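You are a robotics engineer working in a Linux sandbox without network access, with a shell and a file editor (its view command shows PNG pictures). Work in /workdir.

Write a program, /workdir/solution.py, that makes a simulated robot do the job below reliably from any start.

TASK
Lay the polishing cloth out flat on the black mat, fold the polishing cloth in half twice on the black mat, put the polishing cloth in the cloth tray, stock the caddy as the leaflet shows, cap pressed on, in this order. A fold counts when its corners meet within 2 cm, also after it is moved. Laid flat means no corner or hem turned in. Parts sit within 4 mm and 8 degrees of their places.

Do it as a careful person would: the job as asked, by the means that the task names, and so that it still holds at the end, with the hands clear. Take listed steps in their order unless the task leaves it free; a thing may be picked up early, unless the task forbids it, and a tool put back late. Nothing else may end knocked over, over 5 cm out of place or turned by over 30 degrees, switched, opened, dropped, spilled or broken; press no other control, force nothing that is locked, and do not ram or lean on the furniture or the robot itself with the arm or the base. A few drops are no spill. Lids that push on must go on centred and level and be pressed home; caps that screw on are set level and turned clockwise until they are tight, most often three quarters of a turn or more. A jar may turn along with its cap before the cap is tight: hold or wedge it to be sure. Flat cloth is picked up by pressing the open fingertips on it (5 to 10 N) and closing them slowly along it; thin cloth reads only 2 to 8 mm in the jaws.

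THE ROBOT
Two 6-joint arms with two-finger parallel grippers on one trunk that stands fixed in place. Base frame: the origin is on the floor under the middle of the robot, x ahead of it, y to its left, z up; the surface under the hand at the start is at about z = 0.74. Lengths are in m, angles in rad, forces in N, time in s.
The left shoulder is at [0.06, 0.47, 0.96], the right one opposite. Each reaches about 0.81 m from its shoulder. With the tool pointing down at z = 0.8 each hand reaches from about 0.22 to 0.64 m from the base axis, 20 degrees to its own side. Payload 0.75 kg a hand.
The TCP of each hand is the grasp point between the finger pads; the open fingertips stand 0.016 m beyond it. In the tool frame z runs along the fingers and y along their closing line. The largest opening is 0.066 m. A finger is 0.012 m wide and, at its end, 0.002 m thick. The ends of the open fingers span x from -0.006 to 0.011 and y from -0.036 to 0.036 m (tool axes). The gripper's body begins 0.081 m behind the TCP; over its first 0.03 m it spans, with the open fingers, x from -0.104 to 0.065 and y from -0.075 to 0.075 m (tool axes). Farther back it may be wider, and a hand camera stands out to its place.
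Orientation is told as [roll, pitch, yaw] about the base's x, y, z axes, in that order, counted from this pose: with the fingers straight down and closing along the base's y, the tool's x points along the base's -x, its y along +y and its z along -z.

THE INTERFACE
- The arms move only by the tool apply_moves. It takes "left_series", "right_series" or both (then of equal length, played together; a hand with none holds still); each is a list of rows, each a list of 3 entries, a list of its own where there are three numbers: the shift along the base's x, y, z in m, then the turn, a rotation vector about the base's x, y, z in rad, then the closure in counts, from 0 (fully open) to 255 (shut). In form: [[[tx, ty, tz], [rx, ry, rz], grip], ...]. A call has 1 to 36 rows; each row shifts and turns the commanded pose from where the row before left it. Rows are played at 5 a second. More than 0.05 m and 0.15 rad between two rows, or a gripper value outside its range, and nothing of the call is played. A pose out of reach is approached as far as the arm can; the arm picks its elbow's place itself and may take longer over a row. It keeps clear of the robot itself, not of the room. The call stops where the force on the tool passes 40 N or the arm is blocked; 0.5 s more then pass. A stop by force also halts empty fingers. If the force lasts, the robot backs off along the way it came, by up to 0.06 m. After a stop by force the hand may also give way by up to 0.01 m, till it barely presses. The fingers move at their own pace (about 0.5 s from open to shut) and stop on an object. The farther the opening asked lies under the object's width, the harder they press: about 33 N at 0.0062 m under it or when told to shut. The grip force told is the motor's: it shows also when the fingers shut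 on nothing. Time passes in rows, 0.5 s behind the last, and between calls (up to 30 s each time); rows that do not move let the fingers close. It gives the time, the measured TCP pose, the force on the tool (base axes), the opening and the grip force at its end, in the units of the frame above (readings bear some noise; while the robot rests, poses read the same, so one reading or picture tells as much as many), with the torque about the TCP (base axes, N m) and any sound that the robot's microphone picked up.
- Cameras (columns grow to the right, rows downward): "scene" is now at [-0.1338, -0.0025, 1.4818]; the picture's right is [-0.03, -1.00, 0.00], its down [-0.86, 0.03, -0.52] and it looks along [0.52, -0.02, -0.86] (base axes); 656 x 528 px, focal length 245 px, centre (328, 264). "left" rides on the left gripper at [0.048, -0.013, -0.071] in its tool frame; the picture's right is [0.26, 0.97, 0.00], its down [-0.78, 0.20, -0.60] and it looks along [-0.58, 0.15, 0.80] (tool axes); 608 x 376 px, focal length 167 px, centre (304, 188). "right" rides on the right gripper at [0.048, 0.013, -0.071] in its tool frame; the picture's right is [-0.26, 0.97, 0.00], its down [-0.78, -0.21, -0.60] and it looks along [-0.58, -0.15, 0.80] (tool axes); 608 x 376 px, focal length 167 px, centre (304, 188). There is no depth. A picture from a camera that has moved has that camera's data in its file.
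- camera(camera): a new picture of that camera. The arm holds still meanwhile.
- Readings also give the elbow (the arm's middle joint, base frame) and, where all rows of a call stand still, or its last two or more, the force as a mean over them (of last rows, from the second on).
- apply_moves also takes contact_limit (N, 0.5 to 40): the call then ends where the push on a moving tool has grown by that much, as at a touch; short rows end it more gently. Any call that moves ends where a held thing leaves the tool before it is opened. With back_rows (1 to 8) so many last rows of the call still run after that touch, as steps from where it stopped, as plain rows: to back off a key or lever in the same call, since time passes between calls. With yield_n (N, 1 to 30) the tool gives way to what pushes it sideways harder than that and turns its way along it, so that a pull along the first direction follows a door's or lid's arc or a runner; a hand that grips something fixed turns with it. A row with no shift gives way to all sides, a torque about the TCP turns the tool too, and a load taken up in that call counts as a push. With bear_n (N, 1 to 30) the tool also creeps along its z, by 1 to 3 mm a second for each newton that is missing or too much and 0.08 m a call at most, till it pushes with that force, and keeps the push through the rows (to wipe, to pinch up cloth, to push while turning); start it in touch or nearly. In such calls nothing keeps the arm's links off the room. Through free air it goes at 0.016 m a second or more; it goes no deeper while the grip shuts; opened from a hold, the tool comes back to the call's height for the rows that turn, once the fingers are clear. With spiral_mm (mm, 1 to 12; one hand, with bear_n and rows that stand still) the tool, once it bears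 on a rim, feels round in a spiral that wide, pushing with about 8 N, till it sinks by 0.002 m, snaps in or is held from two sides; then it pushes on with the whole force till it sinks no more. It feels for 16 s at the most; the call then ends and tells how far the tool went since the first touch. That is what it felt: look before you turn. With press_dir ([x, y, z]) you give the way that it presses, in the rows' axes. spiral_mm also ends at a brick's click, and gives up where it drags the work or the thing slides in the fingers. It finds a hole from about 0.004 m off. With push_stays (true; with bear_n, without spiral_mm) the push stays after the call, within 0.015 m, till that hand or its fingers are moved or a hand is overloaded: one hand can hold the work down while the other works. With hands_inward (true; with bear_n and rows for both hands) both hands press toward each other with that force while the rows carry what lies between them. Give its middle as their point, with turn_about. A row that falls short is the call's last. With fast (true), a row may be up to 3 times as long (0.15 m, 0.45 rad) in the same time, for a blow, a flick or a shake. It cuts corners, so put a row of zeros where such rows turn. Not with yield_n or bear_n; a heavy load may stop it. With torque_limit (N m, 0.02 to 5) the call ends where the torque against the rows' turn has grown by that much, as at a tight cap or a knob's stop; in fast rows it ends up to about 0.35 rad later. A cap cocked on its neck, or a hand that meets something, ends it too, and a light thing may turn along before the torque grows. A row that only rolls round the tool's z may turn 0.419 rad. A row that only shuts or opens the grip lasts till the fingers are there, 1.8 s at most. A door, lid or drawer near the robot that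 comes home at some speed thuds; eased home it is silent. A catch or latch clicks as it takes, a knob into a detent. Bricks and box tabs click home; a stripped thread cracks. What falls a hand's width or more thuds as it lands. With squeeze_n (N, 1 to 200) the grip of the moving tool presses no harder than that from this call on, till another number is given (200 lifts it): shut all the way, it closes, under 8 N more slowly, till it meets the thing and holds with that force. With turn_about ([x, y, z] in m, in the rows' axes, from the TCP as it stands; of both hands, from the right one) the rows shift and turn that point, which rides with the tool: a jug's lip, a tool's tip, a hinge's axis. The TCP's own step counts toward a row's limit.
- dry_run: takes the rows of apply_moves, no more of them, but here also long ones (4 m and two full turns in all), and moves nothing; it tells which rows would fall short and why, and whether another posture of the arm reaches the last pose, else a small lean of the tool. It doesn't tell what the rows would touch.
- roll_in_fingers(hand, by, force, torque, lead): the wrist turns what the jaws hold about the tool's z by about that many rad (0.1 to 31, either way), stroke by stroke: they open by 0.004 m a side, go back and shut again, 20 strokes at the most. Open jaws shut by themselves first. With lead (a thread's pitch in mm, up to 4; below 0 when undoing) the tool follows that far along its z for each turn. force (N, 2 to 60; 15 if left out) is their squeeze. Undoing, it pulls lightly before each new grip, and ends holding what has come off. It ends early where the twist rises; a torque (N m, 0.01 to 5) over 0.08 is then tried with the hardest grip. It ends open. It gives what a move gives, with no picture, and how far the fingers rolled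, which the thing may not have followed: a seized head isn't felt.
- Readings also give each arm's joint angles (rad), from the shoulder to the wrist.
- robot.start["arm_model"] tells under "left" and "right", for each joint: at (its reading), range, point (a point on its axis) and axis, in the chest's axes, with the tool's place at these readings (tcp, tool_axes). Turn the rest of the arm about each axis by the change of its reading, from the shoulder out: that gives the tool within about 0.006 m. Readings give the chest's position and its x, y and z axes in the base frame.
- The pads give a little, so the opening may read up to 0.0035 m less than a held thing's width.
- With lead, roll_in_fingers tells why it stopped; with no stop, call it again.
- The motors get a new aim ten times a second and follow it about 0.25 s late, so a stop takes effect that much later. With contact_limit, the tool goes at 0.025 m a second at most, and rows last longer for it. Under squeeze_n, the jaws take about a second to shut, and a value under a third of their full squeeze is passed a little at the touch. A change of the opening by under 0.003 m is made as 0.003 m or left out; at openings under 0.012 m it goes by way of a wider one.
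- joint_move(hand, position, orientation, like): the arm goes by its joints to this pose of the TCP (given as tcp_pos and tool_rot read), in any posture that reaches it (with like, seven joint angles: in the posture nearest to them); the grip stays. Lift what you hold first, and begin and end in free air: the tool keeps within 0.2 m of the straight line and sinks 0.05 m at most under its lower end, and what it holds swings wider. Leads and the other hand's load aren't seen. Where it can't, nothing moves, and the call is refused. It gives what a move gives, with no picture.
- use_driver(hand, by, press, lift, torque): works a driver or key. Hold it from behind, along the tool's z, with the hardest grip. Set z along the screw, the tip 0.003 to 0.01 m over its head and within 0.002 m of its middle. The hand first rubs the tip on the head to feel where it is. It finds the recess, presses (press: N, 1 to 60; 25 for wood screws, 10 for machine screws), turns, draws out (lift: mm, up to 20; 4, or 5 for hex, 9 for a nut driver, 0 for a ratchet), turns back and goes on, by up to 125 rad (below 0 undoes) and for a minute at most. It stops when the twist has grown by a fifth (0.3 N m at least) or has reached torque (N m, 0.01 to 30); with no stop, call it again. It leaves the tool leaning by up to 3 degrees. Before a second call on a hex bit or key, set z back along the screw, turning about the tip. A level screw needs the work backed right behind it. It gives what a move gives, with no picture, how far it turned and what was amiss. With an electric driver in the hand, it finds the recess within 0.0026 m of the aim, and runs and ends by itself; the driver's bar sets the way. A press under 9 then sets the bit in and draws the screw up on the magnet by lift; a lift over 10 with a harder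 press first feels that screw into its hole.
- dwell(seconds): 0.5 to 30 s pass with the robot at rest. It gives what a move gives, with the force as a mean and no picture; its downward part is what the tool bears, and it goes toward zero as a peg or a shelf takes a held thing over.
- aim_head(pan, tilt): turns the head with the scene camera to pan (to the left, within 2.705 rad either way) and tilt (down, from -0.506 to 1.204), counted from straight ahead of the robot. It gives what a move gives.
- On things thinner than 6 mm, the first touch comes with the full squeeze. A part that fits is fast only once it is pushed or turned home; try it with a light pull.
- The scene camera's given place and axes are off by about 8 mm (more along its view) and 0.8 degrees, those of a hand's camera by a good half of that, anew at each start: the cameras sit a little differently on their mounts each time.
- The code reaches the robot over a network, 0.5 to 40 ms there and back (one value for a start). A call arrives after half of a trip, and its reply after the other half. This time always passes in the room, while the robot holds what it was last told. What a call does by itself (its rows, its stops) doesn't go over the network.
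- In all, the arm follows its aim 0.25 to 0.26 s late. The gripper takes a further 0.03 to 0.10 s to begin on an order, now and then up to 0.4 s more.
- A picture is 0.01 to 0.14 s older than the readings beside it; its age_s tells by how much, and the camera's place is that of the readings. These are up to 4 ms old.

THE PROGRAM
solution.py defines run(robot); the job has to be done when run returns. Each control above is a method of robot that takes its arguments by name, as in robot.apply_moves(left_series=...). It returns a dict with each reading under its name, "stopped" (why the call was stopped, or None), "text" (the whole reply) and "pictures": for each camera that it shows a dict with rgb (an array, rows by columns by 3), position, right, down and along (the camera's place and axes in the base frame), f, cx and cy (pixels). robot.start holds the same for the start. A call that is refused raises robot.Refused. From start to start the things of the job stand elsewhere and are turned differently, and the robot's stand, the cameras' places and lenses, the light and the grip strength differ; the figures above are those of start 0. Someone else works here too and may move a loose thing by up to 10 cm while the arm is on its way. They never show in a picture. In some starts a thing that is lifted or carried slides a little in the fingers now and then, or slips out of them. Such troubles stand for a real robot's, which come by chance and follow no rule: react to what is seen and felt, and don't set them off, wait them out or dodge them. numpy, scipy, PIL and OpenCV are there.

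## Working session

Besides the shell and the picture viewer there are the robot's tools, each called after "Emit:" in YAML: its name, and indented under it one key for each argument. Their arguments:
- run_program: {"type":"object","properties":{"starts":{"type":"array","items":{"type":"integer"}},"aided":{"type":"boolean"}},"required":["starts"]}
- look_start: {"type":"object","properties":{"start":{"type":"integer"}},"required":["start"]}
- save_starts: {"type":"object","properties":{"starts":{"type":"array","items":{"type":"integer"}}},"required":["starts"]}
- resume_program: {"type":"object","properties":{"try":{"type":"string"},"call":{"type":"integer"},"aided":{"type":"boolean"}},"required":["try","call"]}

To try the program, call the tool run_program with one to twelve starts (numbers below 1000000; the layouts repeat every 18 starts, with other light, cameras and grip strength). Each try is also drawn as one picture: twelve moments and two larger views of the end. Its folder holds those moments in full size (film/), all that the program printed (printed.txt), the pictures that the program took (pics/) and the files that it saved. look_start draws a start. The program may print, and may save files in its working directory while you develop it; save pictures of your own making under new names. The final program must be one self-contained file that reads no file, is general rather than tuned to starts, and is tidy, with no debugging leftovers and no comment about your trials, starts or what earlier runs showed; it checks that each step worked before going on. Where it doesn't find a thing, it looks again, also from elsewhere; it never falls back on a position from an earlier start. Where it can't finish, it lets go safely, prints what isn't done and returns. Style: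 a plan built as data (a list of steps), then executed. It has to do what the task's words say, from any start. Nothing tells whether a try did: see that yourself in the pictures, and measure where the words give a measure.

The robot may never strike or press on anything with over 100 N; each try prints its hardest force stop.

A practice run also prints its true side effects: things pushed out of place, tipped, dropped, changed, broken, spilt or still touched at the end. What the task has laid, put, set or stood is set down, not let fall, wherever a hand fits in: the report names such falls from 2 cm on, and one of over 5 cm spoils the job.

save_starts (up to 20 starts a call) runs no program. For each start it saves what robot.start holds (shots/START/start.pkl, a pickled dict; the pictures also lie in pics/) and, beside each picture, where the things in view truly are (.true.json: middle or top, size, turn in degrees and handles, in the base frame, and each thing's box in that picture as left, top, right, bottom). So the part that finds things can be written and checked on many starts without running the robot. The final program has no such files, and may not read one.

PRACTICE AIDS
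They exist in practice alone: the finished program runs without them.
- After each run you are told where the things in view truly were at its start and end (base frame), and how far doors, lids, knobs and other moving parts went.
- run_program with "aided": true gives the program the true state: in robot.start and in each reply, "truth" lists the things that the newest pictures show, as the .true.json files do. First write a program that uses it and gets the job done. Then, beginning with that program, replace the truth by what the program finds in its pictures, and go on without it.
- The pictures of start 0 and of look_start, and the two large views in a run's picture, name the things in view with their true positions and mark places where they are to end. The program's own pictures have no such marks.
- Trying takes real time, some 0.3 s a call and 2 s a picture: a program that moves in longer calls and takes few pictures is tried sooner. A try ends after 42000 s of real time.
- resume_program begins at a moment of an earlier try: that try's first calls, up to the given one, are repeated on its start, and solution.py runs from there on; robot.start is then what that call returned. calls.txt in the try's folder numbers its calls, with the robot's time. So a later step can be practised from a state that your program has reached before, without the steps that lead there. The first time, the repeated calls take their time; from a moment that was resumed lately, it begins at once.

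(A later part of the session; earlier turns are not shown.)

View /workdir/v/a.png

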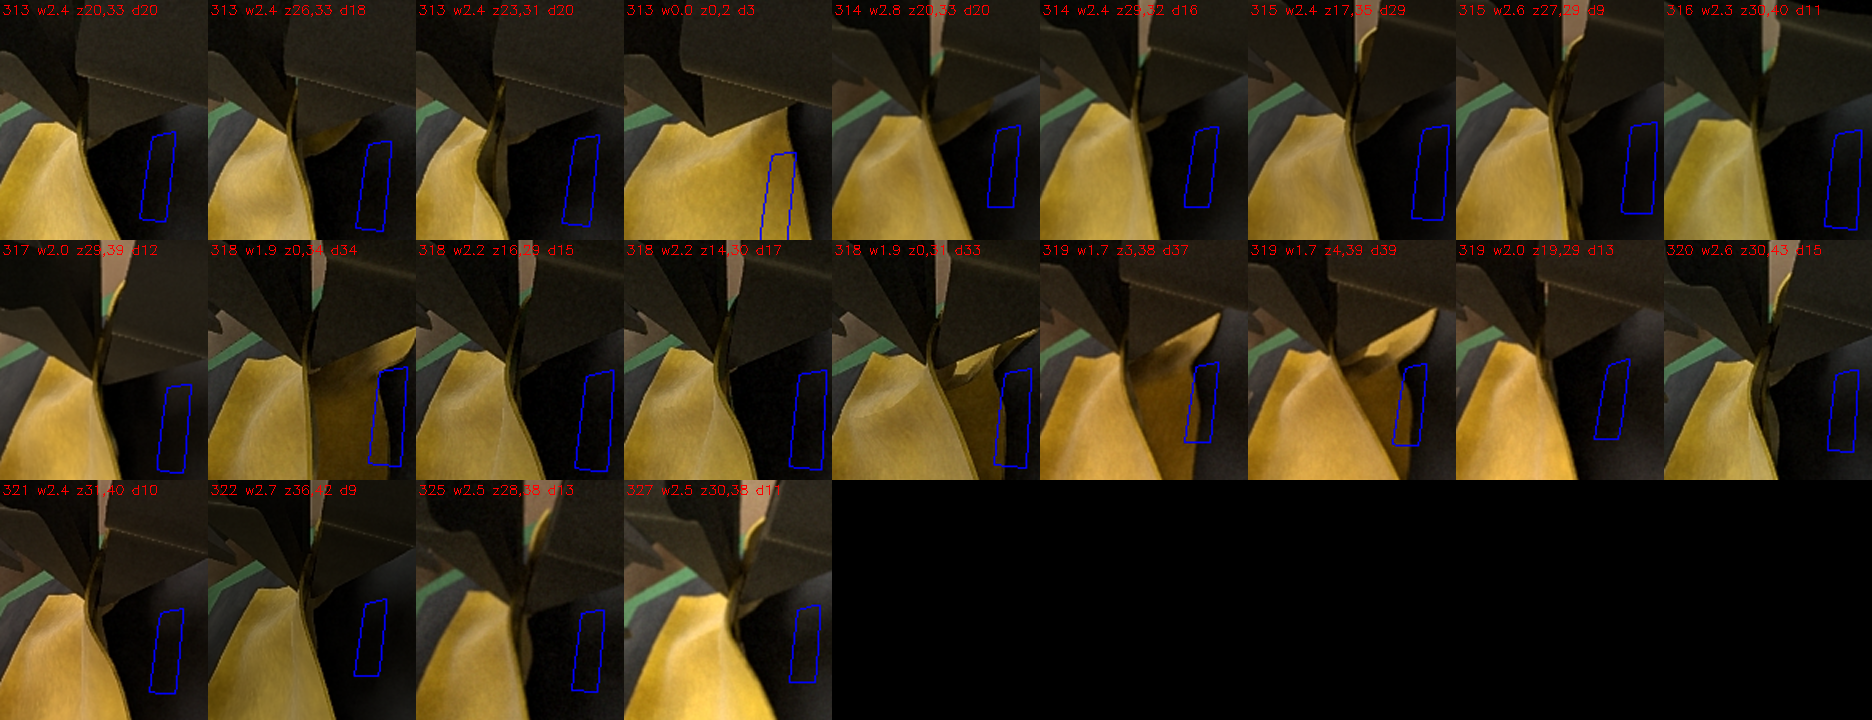

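```bash
cd /workdir; wc -l dev/src/*; cat dev/build.py; cat dev/src/00_base.py dev/src/10_arm.py
```

```text
   82 dev/src/00_base.py
  327 dev/src/10_arm.py
  206 dev/src/20_calib.py
   94 dev/src/25_survey.py
  145 dev/src/30_see.py
  245 dev/src/40_cloth.py
  247 dev/src/45_fold.py
  265 dev/src/50_things.py
  131 dev/src/55_plan.py
  281 dev/src/60_stock.py
 2023 total
import sys,glob
src=''.join(open(f).read() for f in sorted(glob.glob('/workdir/dev/src/*.py')))
open('/workdir/dev/lib.py','w').write(src)
if len(sys.argv)>1:
    extra=''.join('\n\n'+open('/workdir/dev/'+a).read() for a in sys.argv[1:] if a!='final')
    open('/workdir/solution.py','w').write(src.rstrip('\n')+'\n'+extra)
"""Fold the polishing cloth, put it in its tray and stock the cleaning caddy."""
import itertools
from dataclasses import dataclass
from operator import itemgetter

import cv2
import numpy as np
from scipy import ndimage
from scipy.optimize import least_squares
from scipy.spatial.transform import Rotation

TABLE = 0.74
MAT_TOP = TABLE + 0.002
MAT_SIDE = 0.42
UP = np.array([0.0, 0.0, 1.0])
HANDS = ("left", "right")
first_item = itemgetter(0)


class Failed(Exception):
    """A step that did not work."""


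# ---------------------------------------------------------------- geometry

def rot_z(a):
    c, s = np.cos(a), np.sin(a)
    return np.array([[c, -s, 0.0], [s, c, 0.0], [0.0, 0.0, 1.0]])


def rot_y(a):
    c, s = np.cos(a), np.sin(a)
    return np.array([[c, 0.0, s], [0.0, 1.0, 0.0], [-s, 0.0, c]])


def turn(vector):
    return cv2.Rodrigues(np.asarray(vector, float))[0]


def turn_vector(matrix):
    return Rotation.from_matrix(matrix).as_rotvec()


def unit(v):
    v = np.asarray(v, float)
    return v / max(np.linalg.norm(v), 1e-12)


def wrap(a):
    return (a + np.pi) % (2 * np.pi) - np.pi


def bearing(v):
    return np.arctan2(v[1], v[0])


def heading(a):
    return np.array([np.cos(a), np.sin(a), 0.0])


def quarters(yaw):
    """The four ways of a square turned by `yaw`: back, right, ahead, left."""
    return np.array([heading(yaw + k * np.pi / 2) for k in (2, 3, 0, 1)])


def at_height(p, z):
    return np.array([p[0], p[1], z])


def apart(a, b):
    """Level distance of two places."""
    return float(np.hypot(a[0] - b[0], a[1] - b[1]))


FINGERS_DOWN = np.diag([-1.0, 1.0, -1.0])


def tool_axes(yaw, lean=0.0):
    """Fingers closing level, across the way `yaw`, and leaning that way by `lean`."""
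    return rot_z(yaw) @ rot_y(-lean) @ FINGERS_DOWN


# ---------------------------------------------------------------- arms

UPPER_ARM = np.array([0.05955, 0.0, 0.3])
FOREARM = 0.3
HAND_LENGTH = 0.1997
JOINT_LOW = np.array([-3.0, -1.75, 0.36, -3.0, -1.75, -2.98])
JOINT_HIGH = np.array([3.0, 1.19, 3.04, 3.0, 2.12, 2.98])
JOINT_PLAY = np.array([2.0, 8.5, 6.0, 1.0, 2.0, 3.5]) * 1e-3
JOINT_STIFFNESS = np.array([90.0, 205.0, 265.0, 45.0, 105.0, 20.0])
ARM_ERROR_SPREAD = np.r_[[0.008] * 3, [0.006] * 2, 0.015, 0.008, 0.008, [0.04] * 3,
                         [0.006] * 3, [0.006] * 3]
NO_ERROR = np.zeros(len(ARM_ERROR_SPREAD))
OPENING = 0.066
FINGERTIP = np.array([0.0035, 0.0, 0.016])
# The hand as balls in the tool's frame: x, y, z, radius. A finger's y counts from its pad.
FINGER_BALLS = np.array([[0.003, 0.001, 0.011, 0.005], [0.003, 0.004, -0.002, 0.007],
                         [0.002, 0.008, -0.020, 0.011], [0.0, 0.013, -0.042, 0.018],
                         [0.0, 0.016, -0.066, 0.022]])
HAND_BALLS = np.array([[0.0, 0.048, -0.100, 0.030], [0.0, -0.048, -0.100, 0.030],
                       [0.0, 0.0, -0.105, 0.038], [0.052, 0.0, -0.078, 0.022],
                       [-0.050, 0.0, -0.135, 0.030], [-0.095, 0.012, -0.125, 0.032],
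                       [-0.095, -0.012, -0.125, 0.032], [0.0, 0.0, -0.150, 0.040]])


def read_axes(angles):
    return Rotation.from_euler("xyz", angles).as_matrix() @ FINGERS_DOWN


def picture_axes(picture):
    u, _, v = np.linalg.svd(np.stack([picture["right"], picture["down"], picture["along"]], 1))
    return u @ v


class Arm:
    """Kinematics of one arm. `error` holds the shoulder's shift and tilt, the joints'
    offsets and the shift and turn of the camera's mount."""

    def __init__(self, name, start):
        self.name = name
        self.side = 1 if name == "left" else -1
        self.shoulder = np.add(start["chest position"], start["arm_model"][name]["point"][1])
        self.error = NO_ERROR
        self.lead = np.zeros(6)
        self.push = np.zeros(6)
        self.grip = 0
        self.read(start)
        picture = start["pictures"][name]
        place, axes = self.forward(self.joints, NO_ERROR)
        self.mount = axes.T @ (picture["position"] - place), axes.T @ picture_axes(picture)

    def read(self, reply):
        q, s = reply[self.name + "_joint angles"], -self.side
        self.joints = self.refine(np.array([s * q[0], q[1], q[3], s * q[4], q[5], s * q[6]]),
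                                  reply[self.name + "_tcp_pos"],
                                  read_axes(reply[self.name + "_tool_rot"]))
        self.width = reply[self.name + "_width"]
        self.force = np.array(reply[self.name + "_contact_force"])

    def refine(self, joints, place, axes):
        """Coarse joint readings, sharpened by the pose read with them."""
        def miss(q):
            p, r = self.forward(q, NO_ERROR)
            return np.r_[p - place, 0.2 * turn_vector(r @ axes.T)]
        now = miss(joints)
        slope = np.stack([(miss(joints + d) - now) / 1e-5 for d in 1e-5 * np.eye(6)], 1)
        return joints - np.linalg.solve(slope.T @ slope + 1e-3 * np.eye(6), slope.T @ now)

    def chain(self, joints, error=None):
        """Elbow, wrist and the tool's axes."""
        e = self.error if error is None else error
        q = joints + e[5:11]
        waist = turn([e[3], e[4], 0.0]) @ rot_z(q[0])
        elbow = self.shoulder + e[:3] + waist @ rot_y(q[1]) @ UPPER_ARM
        forearm = waist @ rot_y(q[1] + q[2])
        axes = forearm @ rot_z(q[3]) @ rot_y(q[4]) @ rot_z(q[5])
        return elbow, elbow + FOREARM * forearm[:, 2], axes

    def forward(self, joints, error=None):
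        _, wrist, axes = self.chain(joints, error)
        return wrist + HAND_LENGTH * axes[:, 2], axes

    def camera_pose(self, joints, error=None):
        e = self.error if error is None else error
        place, axes = self.forward(joints, e)
        return place + axes @ (self.mount[0] + e[11:14]), axes @ turn(e[14:17]) @ self.mount[1]

    def inverse(self, place, axes, near=None):
        """Joint readings for a true pose, the wrist unrolled or else nearest to `near`."""
        e = self.error
        base = turn([e[3], e[4], 0.0])
        wrist = base.T @ (place - HAND_LENGTH * axes[:, 2] - self.shoulder - e[:3])
        upper, span = np.linalg.norm(UPPER_ARM), np.linalg.norm(wrist)
        cosine = (span ** 2 - upper ** 2 - FOREARM ** 2) / (2 * upper * FOREARM)
        if abs(cosine) >= 1:
            return None
        bend, crook = np.arccos(cosine), np.arctan2(UPPER_ARM[0], UPPER_ARM[2])
        waist = bearing(wrist)
        lift = (np.arctan2(np.hypot(wrist[0], wrist[1]), wrist[2]) - crook
                - np.arctan2(FOREARM * np.sin(bend), upper + FOREARM * cosine))
        m = (base @ rot_z(waist) @ rot_y(lift + bend + crook)).T @ axes
        roll, pitch = np.arctan2(m[1, 2], m[0, 2]), np.arccos(np.clip(m[2, 2], -1, 1))
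        options = []
        for r, p in ((roll, pitch), (wrap(roll + np.pi), -pitch)):
            rest = (rot_z(r) @ rot_y(p)).T @ m
            options.append(np.array([waist, lift, bend + crook, r, p, bearing(rest[:, 0])]) - e[5:11])
        best = min(options, key=lambda q: abs(q[3] - (0.0 if near is None else near[3])))
        return best if (best > JOINT_LOW).all() and (best < JOINT_HIGH).all() else None

    @property
    def pose(self):
        return self.forward(self.joints)

    @property
    def place(self):
        return self.pose[0]

    @property
    def tip(self):
        place, axes = self.pose
        return place + axes @ FINGERTIP

    def give(self, force, offset):
        """How far the soft joints give when the tool's point `offset` pushes with `force`."""
        poses = [self.forward(self.joints + d) for d in np.r_[np.zeros((1, 6)), 1e-5 * np.eye(6)]]
        points = np.array([place + axes @ offset for place, axes in poses])
        return (points[1:] - points[0]) @ force / 1e-5 / JOINT_STIFFNESS

    def balls(self, joints, width):
        """Middles and radii of balls that fill the fingers, the hand and the forearm."""
        elbow, wrist, axes = self.chain(joints)
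        finger = FINGER_BALLS + [0.0, width / 2, 0.0, 0.0]
        hand = np.r_[finger, finger * [1, -1, 1, 1], HAND_BALLS]
        middles = wrist + (hand[:, :3] + [0.0, 0.0, HAND_LENGTH]) @ axes.T
        return np.r_[middles, np.linspace(wrist, elbow, 6)], np.r_[hand[:, 3], [0.05] * 6]

    def outward(self, place):
        return bearing(np.asarray(place)[:2] - self.shoulder[:2])

    def strain(self, pose):
        """Grows as a pose nears full stretch, a straight wrist or a joint's end."""
        q = self.inverse(*pose)
        if q is None or q[2] < 0.42:
            return np.inf
        return (4 * max(0.0, 0.75 - q[2]) + 4 * max(0.0, 0.4 - q[4]) + 0.2 * abs(q[3])
                + max(0.0, abs(q[5]) - 2.2))

    def within_reach(self, point, axes, offset=FINGERTIP):
        """The pose with the tool's point `offset` at `point`, leaning outward if it has to."""
        hinge = np.cross(heading(self.outward(point)), UP)
        for elbow, lean in itertools.product((0.55, 0.4), np.arange(0.0, 1.0, 0.03)):
            leaning = turn(lean * hinge) @ axes
            joints = self.inverse(point - leaning @ offset, leaning)
            if joints is not None and joints[2] > elbow:
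                return point - leaning @ offset, leaning
        raise Failed(f"a place is out of the {self.name} arm's reach")


def gap_between(a, b):
    """The least gap of two sets of balls."""
    return float((np.linalg.norm(a[0][:, None] - b[0], axis=2) - a[1][:, None] - b[1]).min())


def closure(width):
    return int(round(np.clip(255 * (1 - width / OPENING), 0, 255)))


def blend(a, b, share):
    return a[0] + share * (b[0] - a[0]), turn(share * turn_vector(b[1] @ a[1].T)) @ a[1]


def steps_between(a, b, pace):
    """Rows needed from one pose to the next at `pace` metres a row."""
    spin = np.linalg.norm(turn_vector(b[1] @ a[1].T))
    return max(np.linalg.norm(b[0] - a[0]) / pace, spin / min(0.11, 6 * pace))


class Rig:
    """The robot, moved in true poses."""

    def __init__(self, robot):
        self.robot = robot
        self.arms = {name: Arm(name, robot.start) for name in HANDS}
        self.left, self.right = self.arms["left"], self.arms["right"]
        self.scene_error = np.zeros(6)
        self.snaps = 0

    def call(self, control, **arguments):
        try:
            reply = getattr(self.robot, control)(**arguments)
        except self.robot.Refused as refusal:
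            raise Failed(f"the robot refused a move ({refusal})") from None
        self.snaps += "snap" in reply["text"].partition("heard:")[2].partition("\n")[0]
        for arm in self.arms.values():
            arm.read(reply)
            if reply["stopped"]:
                arm.push, arm.lead = np.zeros(6), np.zeros(6)
        return reply

    def rows(self, arm, path):
        """Rows along a joint path, led by the joints' friction."""
        rows, before = [], arm.joints
        aim = arm.forward(before + arm.lead, NO_ERROR)
        for joints in path:
            arm.lead = np.clip(arm.lead + 8 * (joints - before), -JOINT_PLAY, JOINT_PLAY)
            place, axes = arm.forward(joints + arm.lead, NO_ERROR)
            shift, spin = place - aim[0], turn_vector(axes @ aim[1].T)
            share = min(1.0, 0.0495 / (np.linalg.norm(shift) + 1e-9),
                        0.148 / (np.linalg.norm(spin) + 1e-9))
            rows.append([(share * shift).tolist(), (share * spin).tolist(), arm.grip])
            aim, before = (aim[0] + share * shift, turn(share * spin) @ aim[1]), joints
        return rows

    def play(self, paths, **options):
        """Runs joint paths of equal length; tells why they were stopped, if they were."""
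        series = {arm.name + "_series": self.rows(arm, path) for arm, path in paths.items()}
        for first in range(0, len(next(iter(series.values()))), 36):
            part = {name: rows[first:first + 36] for name, rows in series.items()}
            stopped = self.call("apply_moves", **part, **options)["stopped"]
            if stopped:
                return stopped
        return None

    def follow(self, routes, pace=0.025, **options):
        """Straight lines through each arm's poses, the arms keeping in step."""
        poses = {arm: [arm.pose] + list(route) for arm, route in routes.items()}
        paths = {arm: [arm.joints] for arm in routes}
        for leg in range(len(next(iter(routes.values())))):
            count = max(steps_between(p[leg], p[leg + 1], pace) for p in poses.values())
            count = max(1, int(np.ceil(count - 0.05)))
            for (arm, p), k in itertools.product(poses.items(), range(1, count + 1)):
                joints = arm.inverse(*blend(p[leg], p[leg + 1], k / count), near=paths[arm][-1])
                if joints is None and k == count:
                    raise Failed(f"a place is out of the {arm.name} arm's reach")
                paths[arm].append(paths[arm][-1] if joints is None else joints)
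        return self.play({arm: path[1:] for arm, path in paths.items()}, **options)

    def settle(self, goals, within=0.001, tries=4):
        """Corrects what the soft joints have left undone."""
        for _ in range(tries):
            off = {arm: [goal] for arm, goal in goals.items()
                   if steps_between(arm.pose, goal, within) > 1}
            if not off or self.follow(off):
                break

    def swing(self, goals, pace=0.04):
        """Goes by the joints, through free air."""
        ends = {arm: arm.inverse(*goal) for arm, goal in goals.items()}
        if any(end is None for end in ends.values()):
            raise Failed("a place is out of reach")
        plain = {arm: end for arm, end in ends.items() if min(arm.joints[4], end[4]) > 0.12}
        count = 1
        for arm, end in plain.items():
            poses = [arm.forward(q) for q in np.linspace(arm.joints, end, 9)]
            longest = max(steps_between(a, b, pace) for a, b in zip(poses, poses[1:]))
            count = max(count, int(np.ceil(8 * longest)))
        if plain and self.play({arm: np.linspace(arm.joints, end, count + 1)[1:] for arm, end in plain.items()}):
            raise Failed("a hand was stopped on its way")
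        for arm, end in ends.items():
            if arm not in plain or np.abs(arm.joints - end).max() > 0.3:
                self.take_posture(arm, end)

    def take_posture(self, arm, joints):
        place, axes = arm.forward(joints, NO_ERROR)
        q, s, before = joints.tolist(), -arm.side, arm.joints
        self.call("joint_move", hand=arm.name, position=place.tolist(),
                  orientation=Rotation.from_matrix(axes @ FINGERS_DOWN).as_euler("xyz").tolist(),
                  like=[s * q[0], q[1], 0.0, q[2], s * q[3], q[4], s * q[5]])
        arm.lead = JOINT_PLAY * np.sign(joints - before)
        if np.linalg.norm(arm.place - arm.forward(joints)[0]) > 0.04:
            raise Failed(f"the {arm.name} arm did not arrive")

    def stand(self, closures, **options):
        """Rows that only work the fingers."""
        series = {}
        for arm, values in closures.items():
            series[arm.name + "_series"] = [[[0, 0, 0], [0, 0, 0], int(v)] for v in values]
            arm.grip = int(values[-1])
        return self.call("apply_moves", **series, **options)

    def bear(self, forces, offset=FINGERTIP):
        """Aims the joints so far beyond where they are that the tools push straight, without drift."""
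        series = {}
        for arm, force in forces.items():
            push = arm.give(force, offset)
            old, new = (arm.forward(arm.joints + q, NO_ERROR) for q in (arm.push, push))
            count = int(np.ceil(steps_between(old, new, 0.006))) + 1
            row = [((new[0] - old[0]) / count).tolist(), (turn_vector(new[1] @ old[1].T) / count).tolist(), arm.grip]
            series[arm], arm.push = [row] * count, push
        length = max(map(len, series.values())) + 2
        return self.call("apply_moves", **{
            arm.name + "_series": rows + [[[0, 0, 0], [0, 0, 0], arm.grip]] * (length - len(rows))
            for arm, rows in series.items()})["stopped"]

    def press(self, arms, force, offset=FINGERTIP):
        """Comes down from just above a surface till each tool bears on it with about `force`."""
        asked = dict.fromkeys(arms, 0.0)
        missing = dict.fromkeys(arms, force + 2.0)
        for _ in range(6):
            asked = {arm: asked[arm] + missing[arm] for arm in missing}
            if self.bear({arm: -value * UP for arm, value in asked.items()}, offset):
                raise Failed("a hand struck something")
            missing = {arm: force - arm.force[2] for arm in asked if abs(force - arm.force[2]) > 0.2 * force}
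            if not missing:
                break

    def ease(self, arms):
        self.bear({arm: np.zeros(3) for arm in arms})

    def nudge(self, shifts, closures=None, rows=2):
        """Shifts the commanded poses, whatever the hands touch, while the fingers go to `closures`."""
        series = {}
        for arm, shift in shifts.items():
            last = arm.grip if closures is None else closures
            grips, arm.grip = np.linspace(arm.grip, last, rows + 1)[1:], last
            series[arm.name + "_series"] = [[(shift / rows).tolist(), [0, 0, 0], int(g)] for g in grips]
        return self.call("apply_moves", **series)["stopped"]

    def open_to(self, arms, width):
        self.stand({arm: [closure(width)] * 2 for arm in arms})

    def look(self, arm=None):
        """A picture from a hand's camera, or else from the head's."""
        name = arm.name if arm else "scene"
        picture = self.robot.camera(camera=name)["pictures"][name]
        return View(self, arm, picture)
```

```bash
cd /workdir; cat dev/src/45_fold.py
```

```text
# ---------------------------------------------------------------- folding

RIDGE_OPENING = 0.043
RIDGE_WIDTH = 0.016
HANG_HEIGHT = 0.168
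LAY_FROM = 0.56
# Way gone, height and tilt of the fingertips while hanging cloth is drawn down on the mat.
LAY = ((0.005, 0.150, 0.55), (0.06, 0.132, 0.50), (0.12, 0.112, 0.38), (0.17, 0.085, 0.22),
       (0.22, 0.048, 0.08), (0.26, 0.015, 0.0))
TWO_LAYERS = 0.0015
ROLLED_WRIST = np.array([0.0, 0.0, 0.0, 1.5, 0.0, 0.0])
Q = dict(aop=.056, ashift=0.0, h=.002, slope=.70, arch=.040, along=.045, inset=.034, insert=.021, op=.036, top=.10, mid=.5, end=.8, endroll=2.9, drop=.013, rel=.016,
         wedge=.03, rslope=.8, rshift=.014, pull=0.0, dx=-.002, dy=-.005, ralong=.042, pw=1.0, outup=0.0)


def tip_pose(tip, axes):
    return tip - axes @ FINGERTIP, axes


def come_down(rig, poses, force=PINCH_FORCE):
    """Brings the fingertips to their poses just above the cloth, and presses them on it."""
    rig.follow({arm: [pose] for arm, pose in poses.items()}, 0.018)
    rig.settle(poses, 0.0007, 4)
    rig.press(poses, force)


def close_slowly(rig, shifts, width, rows):
    rig.nudge(shifts, closure(width), rows)
    rig.open_to(shifts, width)


def raise_ridge(rig, cloth):
    """Both hands gather a ridge on the line that halves the cloth between its near and its far edge."""
    holds = []
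    for arm in rig.arms.values():
        out = arm.side * cloth.leftward
        point = cloth.rim(cloth.centre, out) - 0.022 * out
        point = (cloth.rim(point, cloth.ahead) + cloth.rim(point, -cloth.ahead)) / 2 + 0.003 * cloth.ahead
        holds.append(Hold(arm, point, bearing(-out), 0.35))
        arm.grip = closure(RIDGE_OPENING)
    rig.swing({h.arm: (h.pose(0.05)[0] + [0.0, 0.02 * h.arm.side, 0.0], h.pose()[1]) for h in holds})
    come_down(rig, {hold.arm: hold.pose(0.007) for hold in holds})
    for width in (RIDGE_WIDTH, 0.0):
        close_slowly(rig, {hold.arm: 0 * UP for hold in holds}, width, 7)
        rig.ease(rig.arms.values())
    return holds


def halves(rig, hold):
    """How far the cloth reaches from a hand's shut fingers, toward the robot and away from it."""
    view, tip = rig.look(hold.arm), hold.arm.tip
    camera_side = unit(hold.arm.pose[1][:, 0] * [1, 1, 0])
    ahead = hold.arm.side * np.cross(camera_side, UP)
    steps = np.arange(0.04, 0.2, 0.001)
    lengths = []
    for way in (-1, 1):
        pixels = view.pixels(at_height(tip + 0.008 * camera_side, hold.point[2]) + way * steps[:, None] * ahead)
        lengths.append(steps[is_yellow(colours_at(view.rgb, pixels)) & view.shows(pixels)].max(initial=0.0))
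    return np.array(lengths)


def hang_and_lay(rig, holds):
    """Lifts the ridge till both halves hang, and draws them down on each other toward the robot."""
    middle = (rig.left.tip + rig.right.tip) / 2
    spokes = [(hold.arm.tip - middle) * [1, 1, 0] for hold in holds]

    def go(stations, pace):
        carry(rig, {hold.arm: [(np.array([x, middle[1], MAT_TOP + height]) + spoke, rot_y(-tilt) @ hold.pose()[1])
                               for x, height, tilt in stations] for hold, spoke in zip(holds, spokes)}, pace)

    go([(middle[0], HANG_HEIGHT, 0.0)], 0.02)
    span = tauten(rig, apart(*spokes) + 0.006)
    spokes = [span / 2 * unit(spoke) for spoke in spokes]
    go([(LAY_FROM, HANG_HEIGHT, LAY[0][2])], 0.02)
    rig.call("dwell", seconds=1.0)
    go([(LAY_FROM - gone, height, tilt) for gone, height, tilt in LAY], 0.015)
    rig.open_to(rig.arms.values(), 0.03)


def fold_once(job):
    holds = raise_ridge(job.rig, Cloth(job.overview(), job.room))
    probe(job.rig, 'ridge', np.array([halves(job.rig, hold) for hold in holds]))
    hang_and_lay(job.rig, holds)


def turn_strip(job):
    """Slides the halved cloth round by a quarter turn, its hems to the left, and draws it taut."""
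    cloth, mat = Cloth(job.overview(), job.room, MAT_TOP + 0.004), job.room.mat
    start, goal = at_height(cloth.centre, MAT_TOP), np.array([mat[0] - 0.015, max(mat[1] + 0.02, -0.035), MAT_TOP])
    spokes, turned = np.array([[0.02, 0.12, 0.0], [0.03, -0.11, 0.0]]), np.pi / 2 - cloth.yaw
    routes = stroke_routes({
        arm: [start + s * (goal - start) + rot_z(cloth.yaw + s * (turned + 0.06)) @ spoke * (1 + 0.05 * s)
              for s in np.linspace(0, 1, 10)] for arm, spoke in zip(job.rig.arms.values(), spokes)}, turned)
    if not routes:
        raise Failed("the halved cloth is out of reach")
    stroke(job.rig, routes)


def side_axes(arm, inward, slope, roll=0.0):
    """Fingers that point inward and down by `slope`, one above the other, then rolled."""
    z, x = np.cos(slope) * inward - np.sin(slope) * UP, arm.side * np.cross(UP, inward)
    return np.stack([x, np.cross(z, x), z], 1) @ rot_z(-arm.side * roll)


def take_hems(rig, strip, along):
    """The right hand arches both layers near the strip's end; the left one reaches in under the arch.
    Tells whether it has got both."""
    left, right, out = rig.left, rig.right, np.cross(UP, along)
    hem = strip.rim(strip.corners[0] + Q['along'] * along - 0.03 * out, out)
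    end = at_height(strip.rim(hem - Q['inset'] * out, -along), MAT_TOP)
    arch = Hold(right, end + Q['along'] * along + 0.003 * UP, bearing(out), 0.58)
    axes = side_axes(left, -out, Q['slope'])
    tip = (arch.point + (Q['inset'] - Q['insert']) * out - 0.002 * along
           + (Q['h'] - 0.003 + (Q['op'] / 2 + 0.003) * np.cos(Q['slope'])) * UP)
    outside = tip_pose(tip + 0.04 * out + 0.004 * UP, axes)
    left.grip, right.grip = closure(Q['op']), closure(Q['aop'])
    rig.swing({right: arch.pose(0.05)})
    if left.joints[4] > 0:
        rig.take_posture(left, left.inverse(*tip_pose(tip + 0.05 * out + 0.07 * UP, axes), ROLLED_WRIST))
    rig.follow({left: [outside]}, 0.018)
    come_down(rig, {right: arch.pose(0.006)}); probe(rig, 'down')
    close_slowly(rig, {right: 0 * UP}, Q['arch'], 5); probe(rig, 'arch')
    for pose in (tip_pose(tip + 0.024 * out, axes), tip_pose(tip, axes)):
        rig.follow({left: [pose]}, 0.008)
        rig.settle({left: pose}, 0.001, 2)
    close_slowly(rig, {left: 0 * UP}, 0.0, 5)
    rig.ease([right])
    rig.follow({right: [(right.place + 0.05 * UP - 0.04 * out, right.pose[1])], left: [tip_pose(tip + 0.02 * UP, axes)]}, 0.015)
    view = rig.look(left)
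    beneath = at_height(tip, MAT_TOP + 0.002) + np.array([a * along + b * out for a in np.arange(-0.01, 0.026, 0.003)
                                                        for b in np.arange(0.0, 0.013, 0.003)])
    share = is_yellow(colours_at(view.rgb, view.pixels(beneath))).mean()
    probe(rig, 'lifted', (share, view.pixels(beneath)))
    rig.follow({left: [tip_pose(tip, axes)]}, 0.01)
    if truly_both() and left.width > CLOTH_IN_JAWS:
        return True
    rig.open_to([left], Q['op'])
    rig.follow({left: [outside]}, 0.01)
    return False


def scoop_fold(rig, arm, nose, out, axes, thick, inner, shift=0.0):
    """One fingertip presses on the layers behind a fold, the other scoops the fold up."""
    outer = 0.012
    axes = turn(np.cross(UP, out) * np.arcsin(0.6 * thick / (inner + outer))) @ axes
    point = at_height(nose + (outer - inner) / 2 * out, MAT_TOP + 0.7 * thick)
    arm.grip = closure(inner + outer)
    rig.swing({arm: tip_pose(point + 0.06 * UP, axes)})
    come_down(rig, {arm: tip_pose(point + 0.007 * UP, axes)})
    close_slowly(rig, {arm: -shift * out}, 0.0, 7)
    rig.ease([arm])


def take_spine(rig, strip, along):
    out = np.cross(along, UP)
    end = strip.rim(strip.corners[1] + 0.03 * (along - out), -along)
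    scoop_fold(rig, rig.right, strip.rim(end + Q['ralong'] * along, out), out, tool_axes(bearing(-along), 0.25),
               0.003, Q['wedge'], Q['rshift'])


def last_grip(arm, tip, inward, slope):
    """The least skew and the most roll with which a hand that has turned over reaches a place."""
    for skew, roll in itertools.product(np.arange(0.0, 0.7, 0.05), np.arange(np.pi, 2.4, -0.05)):
        joints = arm.inverse(*tip_pose(tip, side_axes(arm, rot_z(arm.side * skew) @ inward, slope, roll)), arm.joints)
        if joints is not None and joints[2] > 0.7 and -2.92 < joints[5] < 1.0:
            return skew, roll
    raise Failed("the far end of the halved cloth is out of reach")


def turn_over(rig, along, shift):
    """Both hands take the strip's end over in an arc, rolling with it."""
    out, routes = np.cross(UP, along), {}
    for arm, first, last, pull in ((rig.left, Q['slope'], Q['end'], 0.0), (rig.right, np.pi / 2, Q['rslope'], Q['pull'])):
        inward, routes[arm] = -arm.side * out, []
        skew, roll = last_grip(arm, at_height(arm.tip + shift, MAT_TOP + Q['drop']), inward, last)
        Q[arm.name] = skew, roll
        for t in np.linspace(0, 1, 13)[1:]:
            height = arm.tip[2] + t * (MAT_TOP + Q['drop'] - arm.tip[2]) + Q['top'] * np.sin(np.pi * t) ** Q['pw']
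            tip = arm.tip + (1 - np.cos(np.pi * t)) / 2 * shift - min(1, 3 * t) * pull * inward
            axes = side_axes(arm, rot_z(arm.side * skew * min(1, 1.3 * t)) @ inward,
                             np.interp(t, [0, 0.4, 0.6, 1], [first, Q['mid'], Q['mid'], last]),
                             np.interp(t, [0, 0.5, 1], [0, np.pi / 2, roll]))
            if arm is rig.right:
                axes = turn(0.25 * max(0, 1 - 3 * t) * out) @ axes
            routes[arm].append(tip_pose(at_height(tip, height), axes))
    for k in range(0, 12, 3):
        stopped = rig.follow({arm: route[k:k + 3] for arm, route in routes.items()}, 0.018)
        if stopped: note('stopped', stopped[:60])
        k == 3 and probe(rig, 'mid')
    rig.settle({arm: route[-1] for arm, route in routes.items()}, 0.001, 2)


def draw_out(rig):
    """Opens the jaws a little and draws the fingers out from between the layers."""
    rig.open_to(rig.arms.values(), Q['rel'])
    rig.follow({arm: [(arm.place - 0.045 * arm.pose[1][:, 2] + Q['outup'] * UP, arm.pose[1])] for arm in rig.arms.values()}, 0.01)
    rig.follow({arm: [(arm.place + [-0.04, 0.02 * arm.side, 0.09], arm.pose[1] @ rot_z(0.6 * arm.side))]
                for arm in rig.arms.values()})


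def fold_again(job):
    rig = job.rig
    job.park()
    for _ in range(4):
        job.park(rig.right)
        strip = Cloth(rig.look(), job.room, MAT_TOP + 0.004)
        along = unit(at_height(strip.corners[3] - strip.corners[0], 0.0))
        probe(rig, 'before', strip.corners)
        if take_hems(rig, strip, along):
            break
    else:
        raise Failed("the fingers did not get both layers of the halved cloth")
    out = np.cross(UP, along)
    take_spine(rig, strip, along)
    held = Cloth(rig.look(), job.room, MAT_TOP + 0.004)
    goal = held.corners[3] - (Q['along'] - Q['dx']) * along - (Q['insert'] - Q['dy'] - 0.003) * out
    probe(rig, 'spine', held.corners)
    turn_over(rig, along, (goal - rig.left.tip) * [1, 1, 0]); probe(rig, 'held')
    draw_out(rig)


def face_tray(job):
    """Twists the folded cloth round under the open fingertips, its last fold toward the tray."""
    arm, view = job.rig.right, job.overview()
    cloth = Cloth(view, job.room, MAT_TOP + 0.008)
    tray, yaw = find_tray(view, job.room)
    start, way = at_height(cloth.centre, MAT_TOP + 0.005), heading(yaw + np.pi / 2)
    goal = at_height(tray + (job.room.mat[1] + 0.07 - tray[1]) / way[1] * way, start[2])
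    turned = yaw + np.pi / 2 - cloth.yaw
    stroke(job.rig, {arm: [arm.within_reach(start + s * (goal - start), tool_axes(yaw + 0.7 + (s - 1) * turned))
                           for s in np.linspace(0, 1, 8)]}, OPENING)


def put_in_tray(job):
    """Grips the last fold and draws the cloth over the tray's rim, so that its layers never hang apart."""
    rig, arm = job.rig, job.rig.right
    view = job.overview()
    cloth = Cloth(view, job.room, MAT_TOP + 0.008)
    tray, yaw = find_tray(view, job.room)
    scoop_fold(rig, arm, cloth.rim(cloth.centre, -cloth.leftward), -cloth.leftward, tool_axes(cloth.yaw), 0.0046, 0.034)
    probe(rig, 'picked')
    axes, way = tool_axes(yaw), heading(yaw - np.pi / 2)
    carry(rig, {arm: [(at_height(arm.tip + 0.04 * way, TABLE + 0.045), axes)]
                + [(tray + gone * way + height * UP, axes) for gone, height in ((-0.04, 0.041), (0.03, 0.02), (0.072, 0.016))]}, 0.015)
    rig.open_to([arm], 0.024)
```

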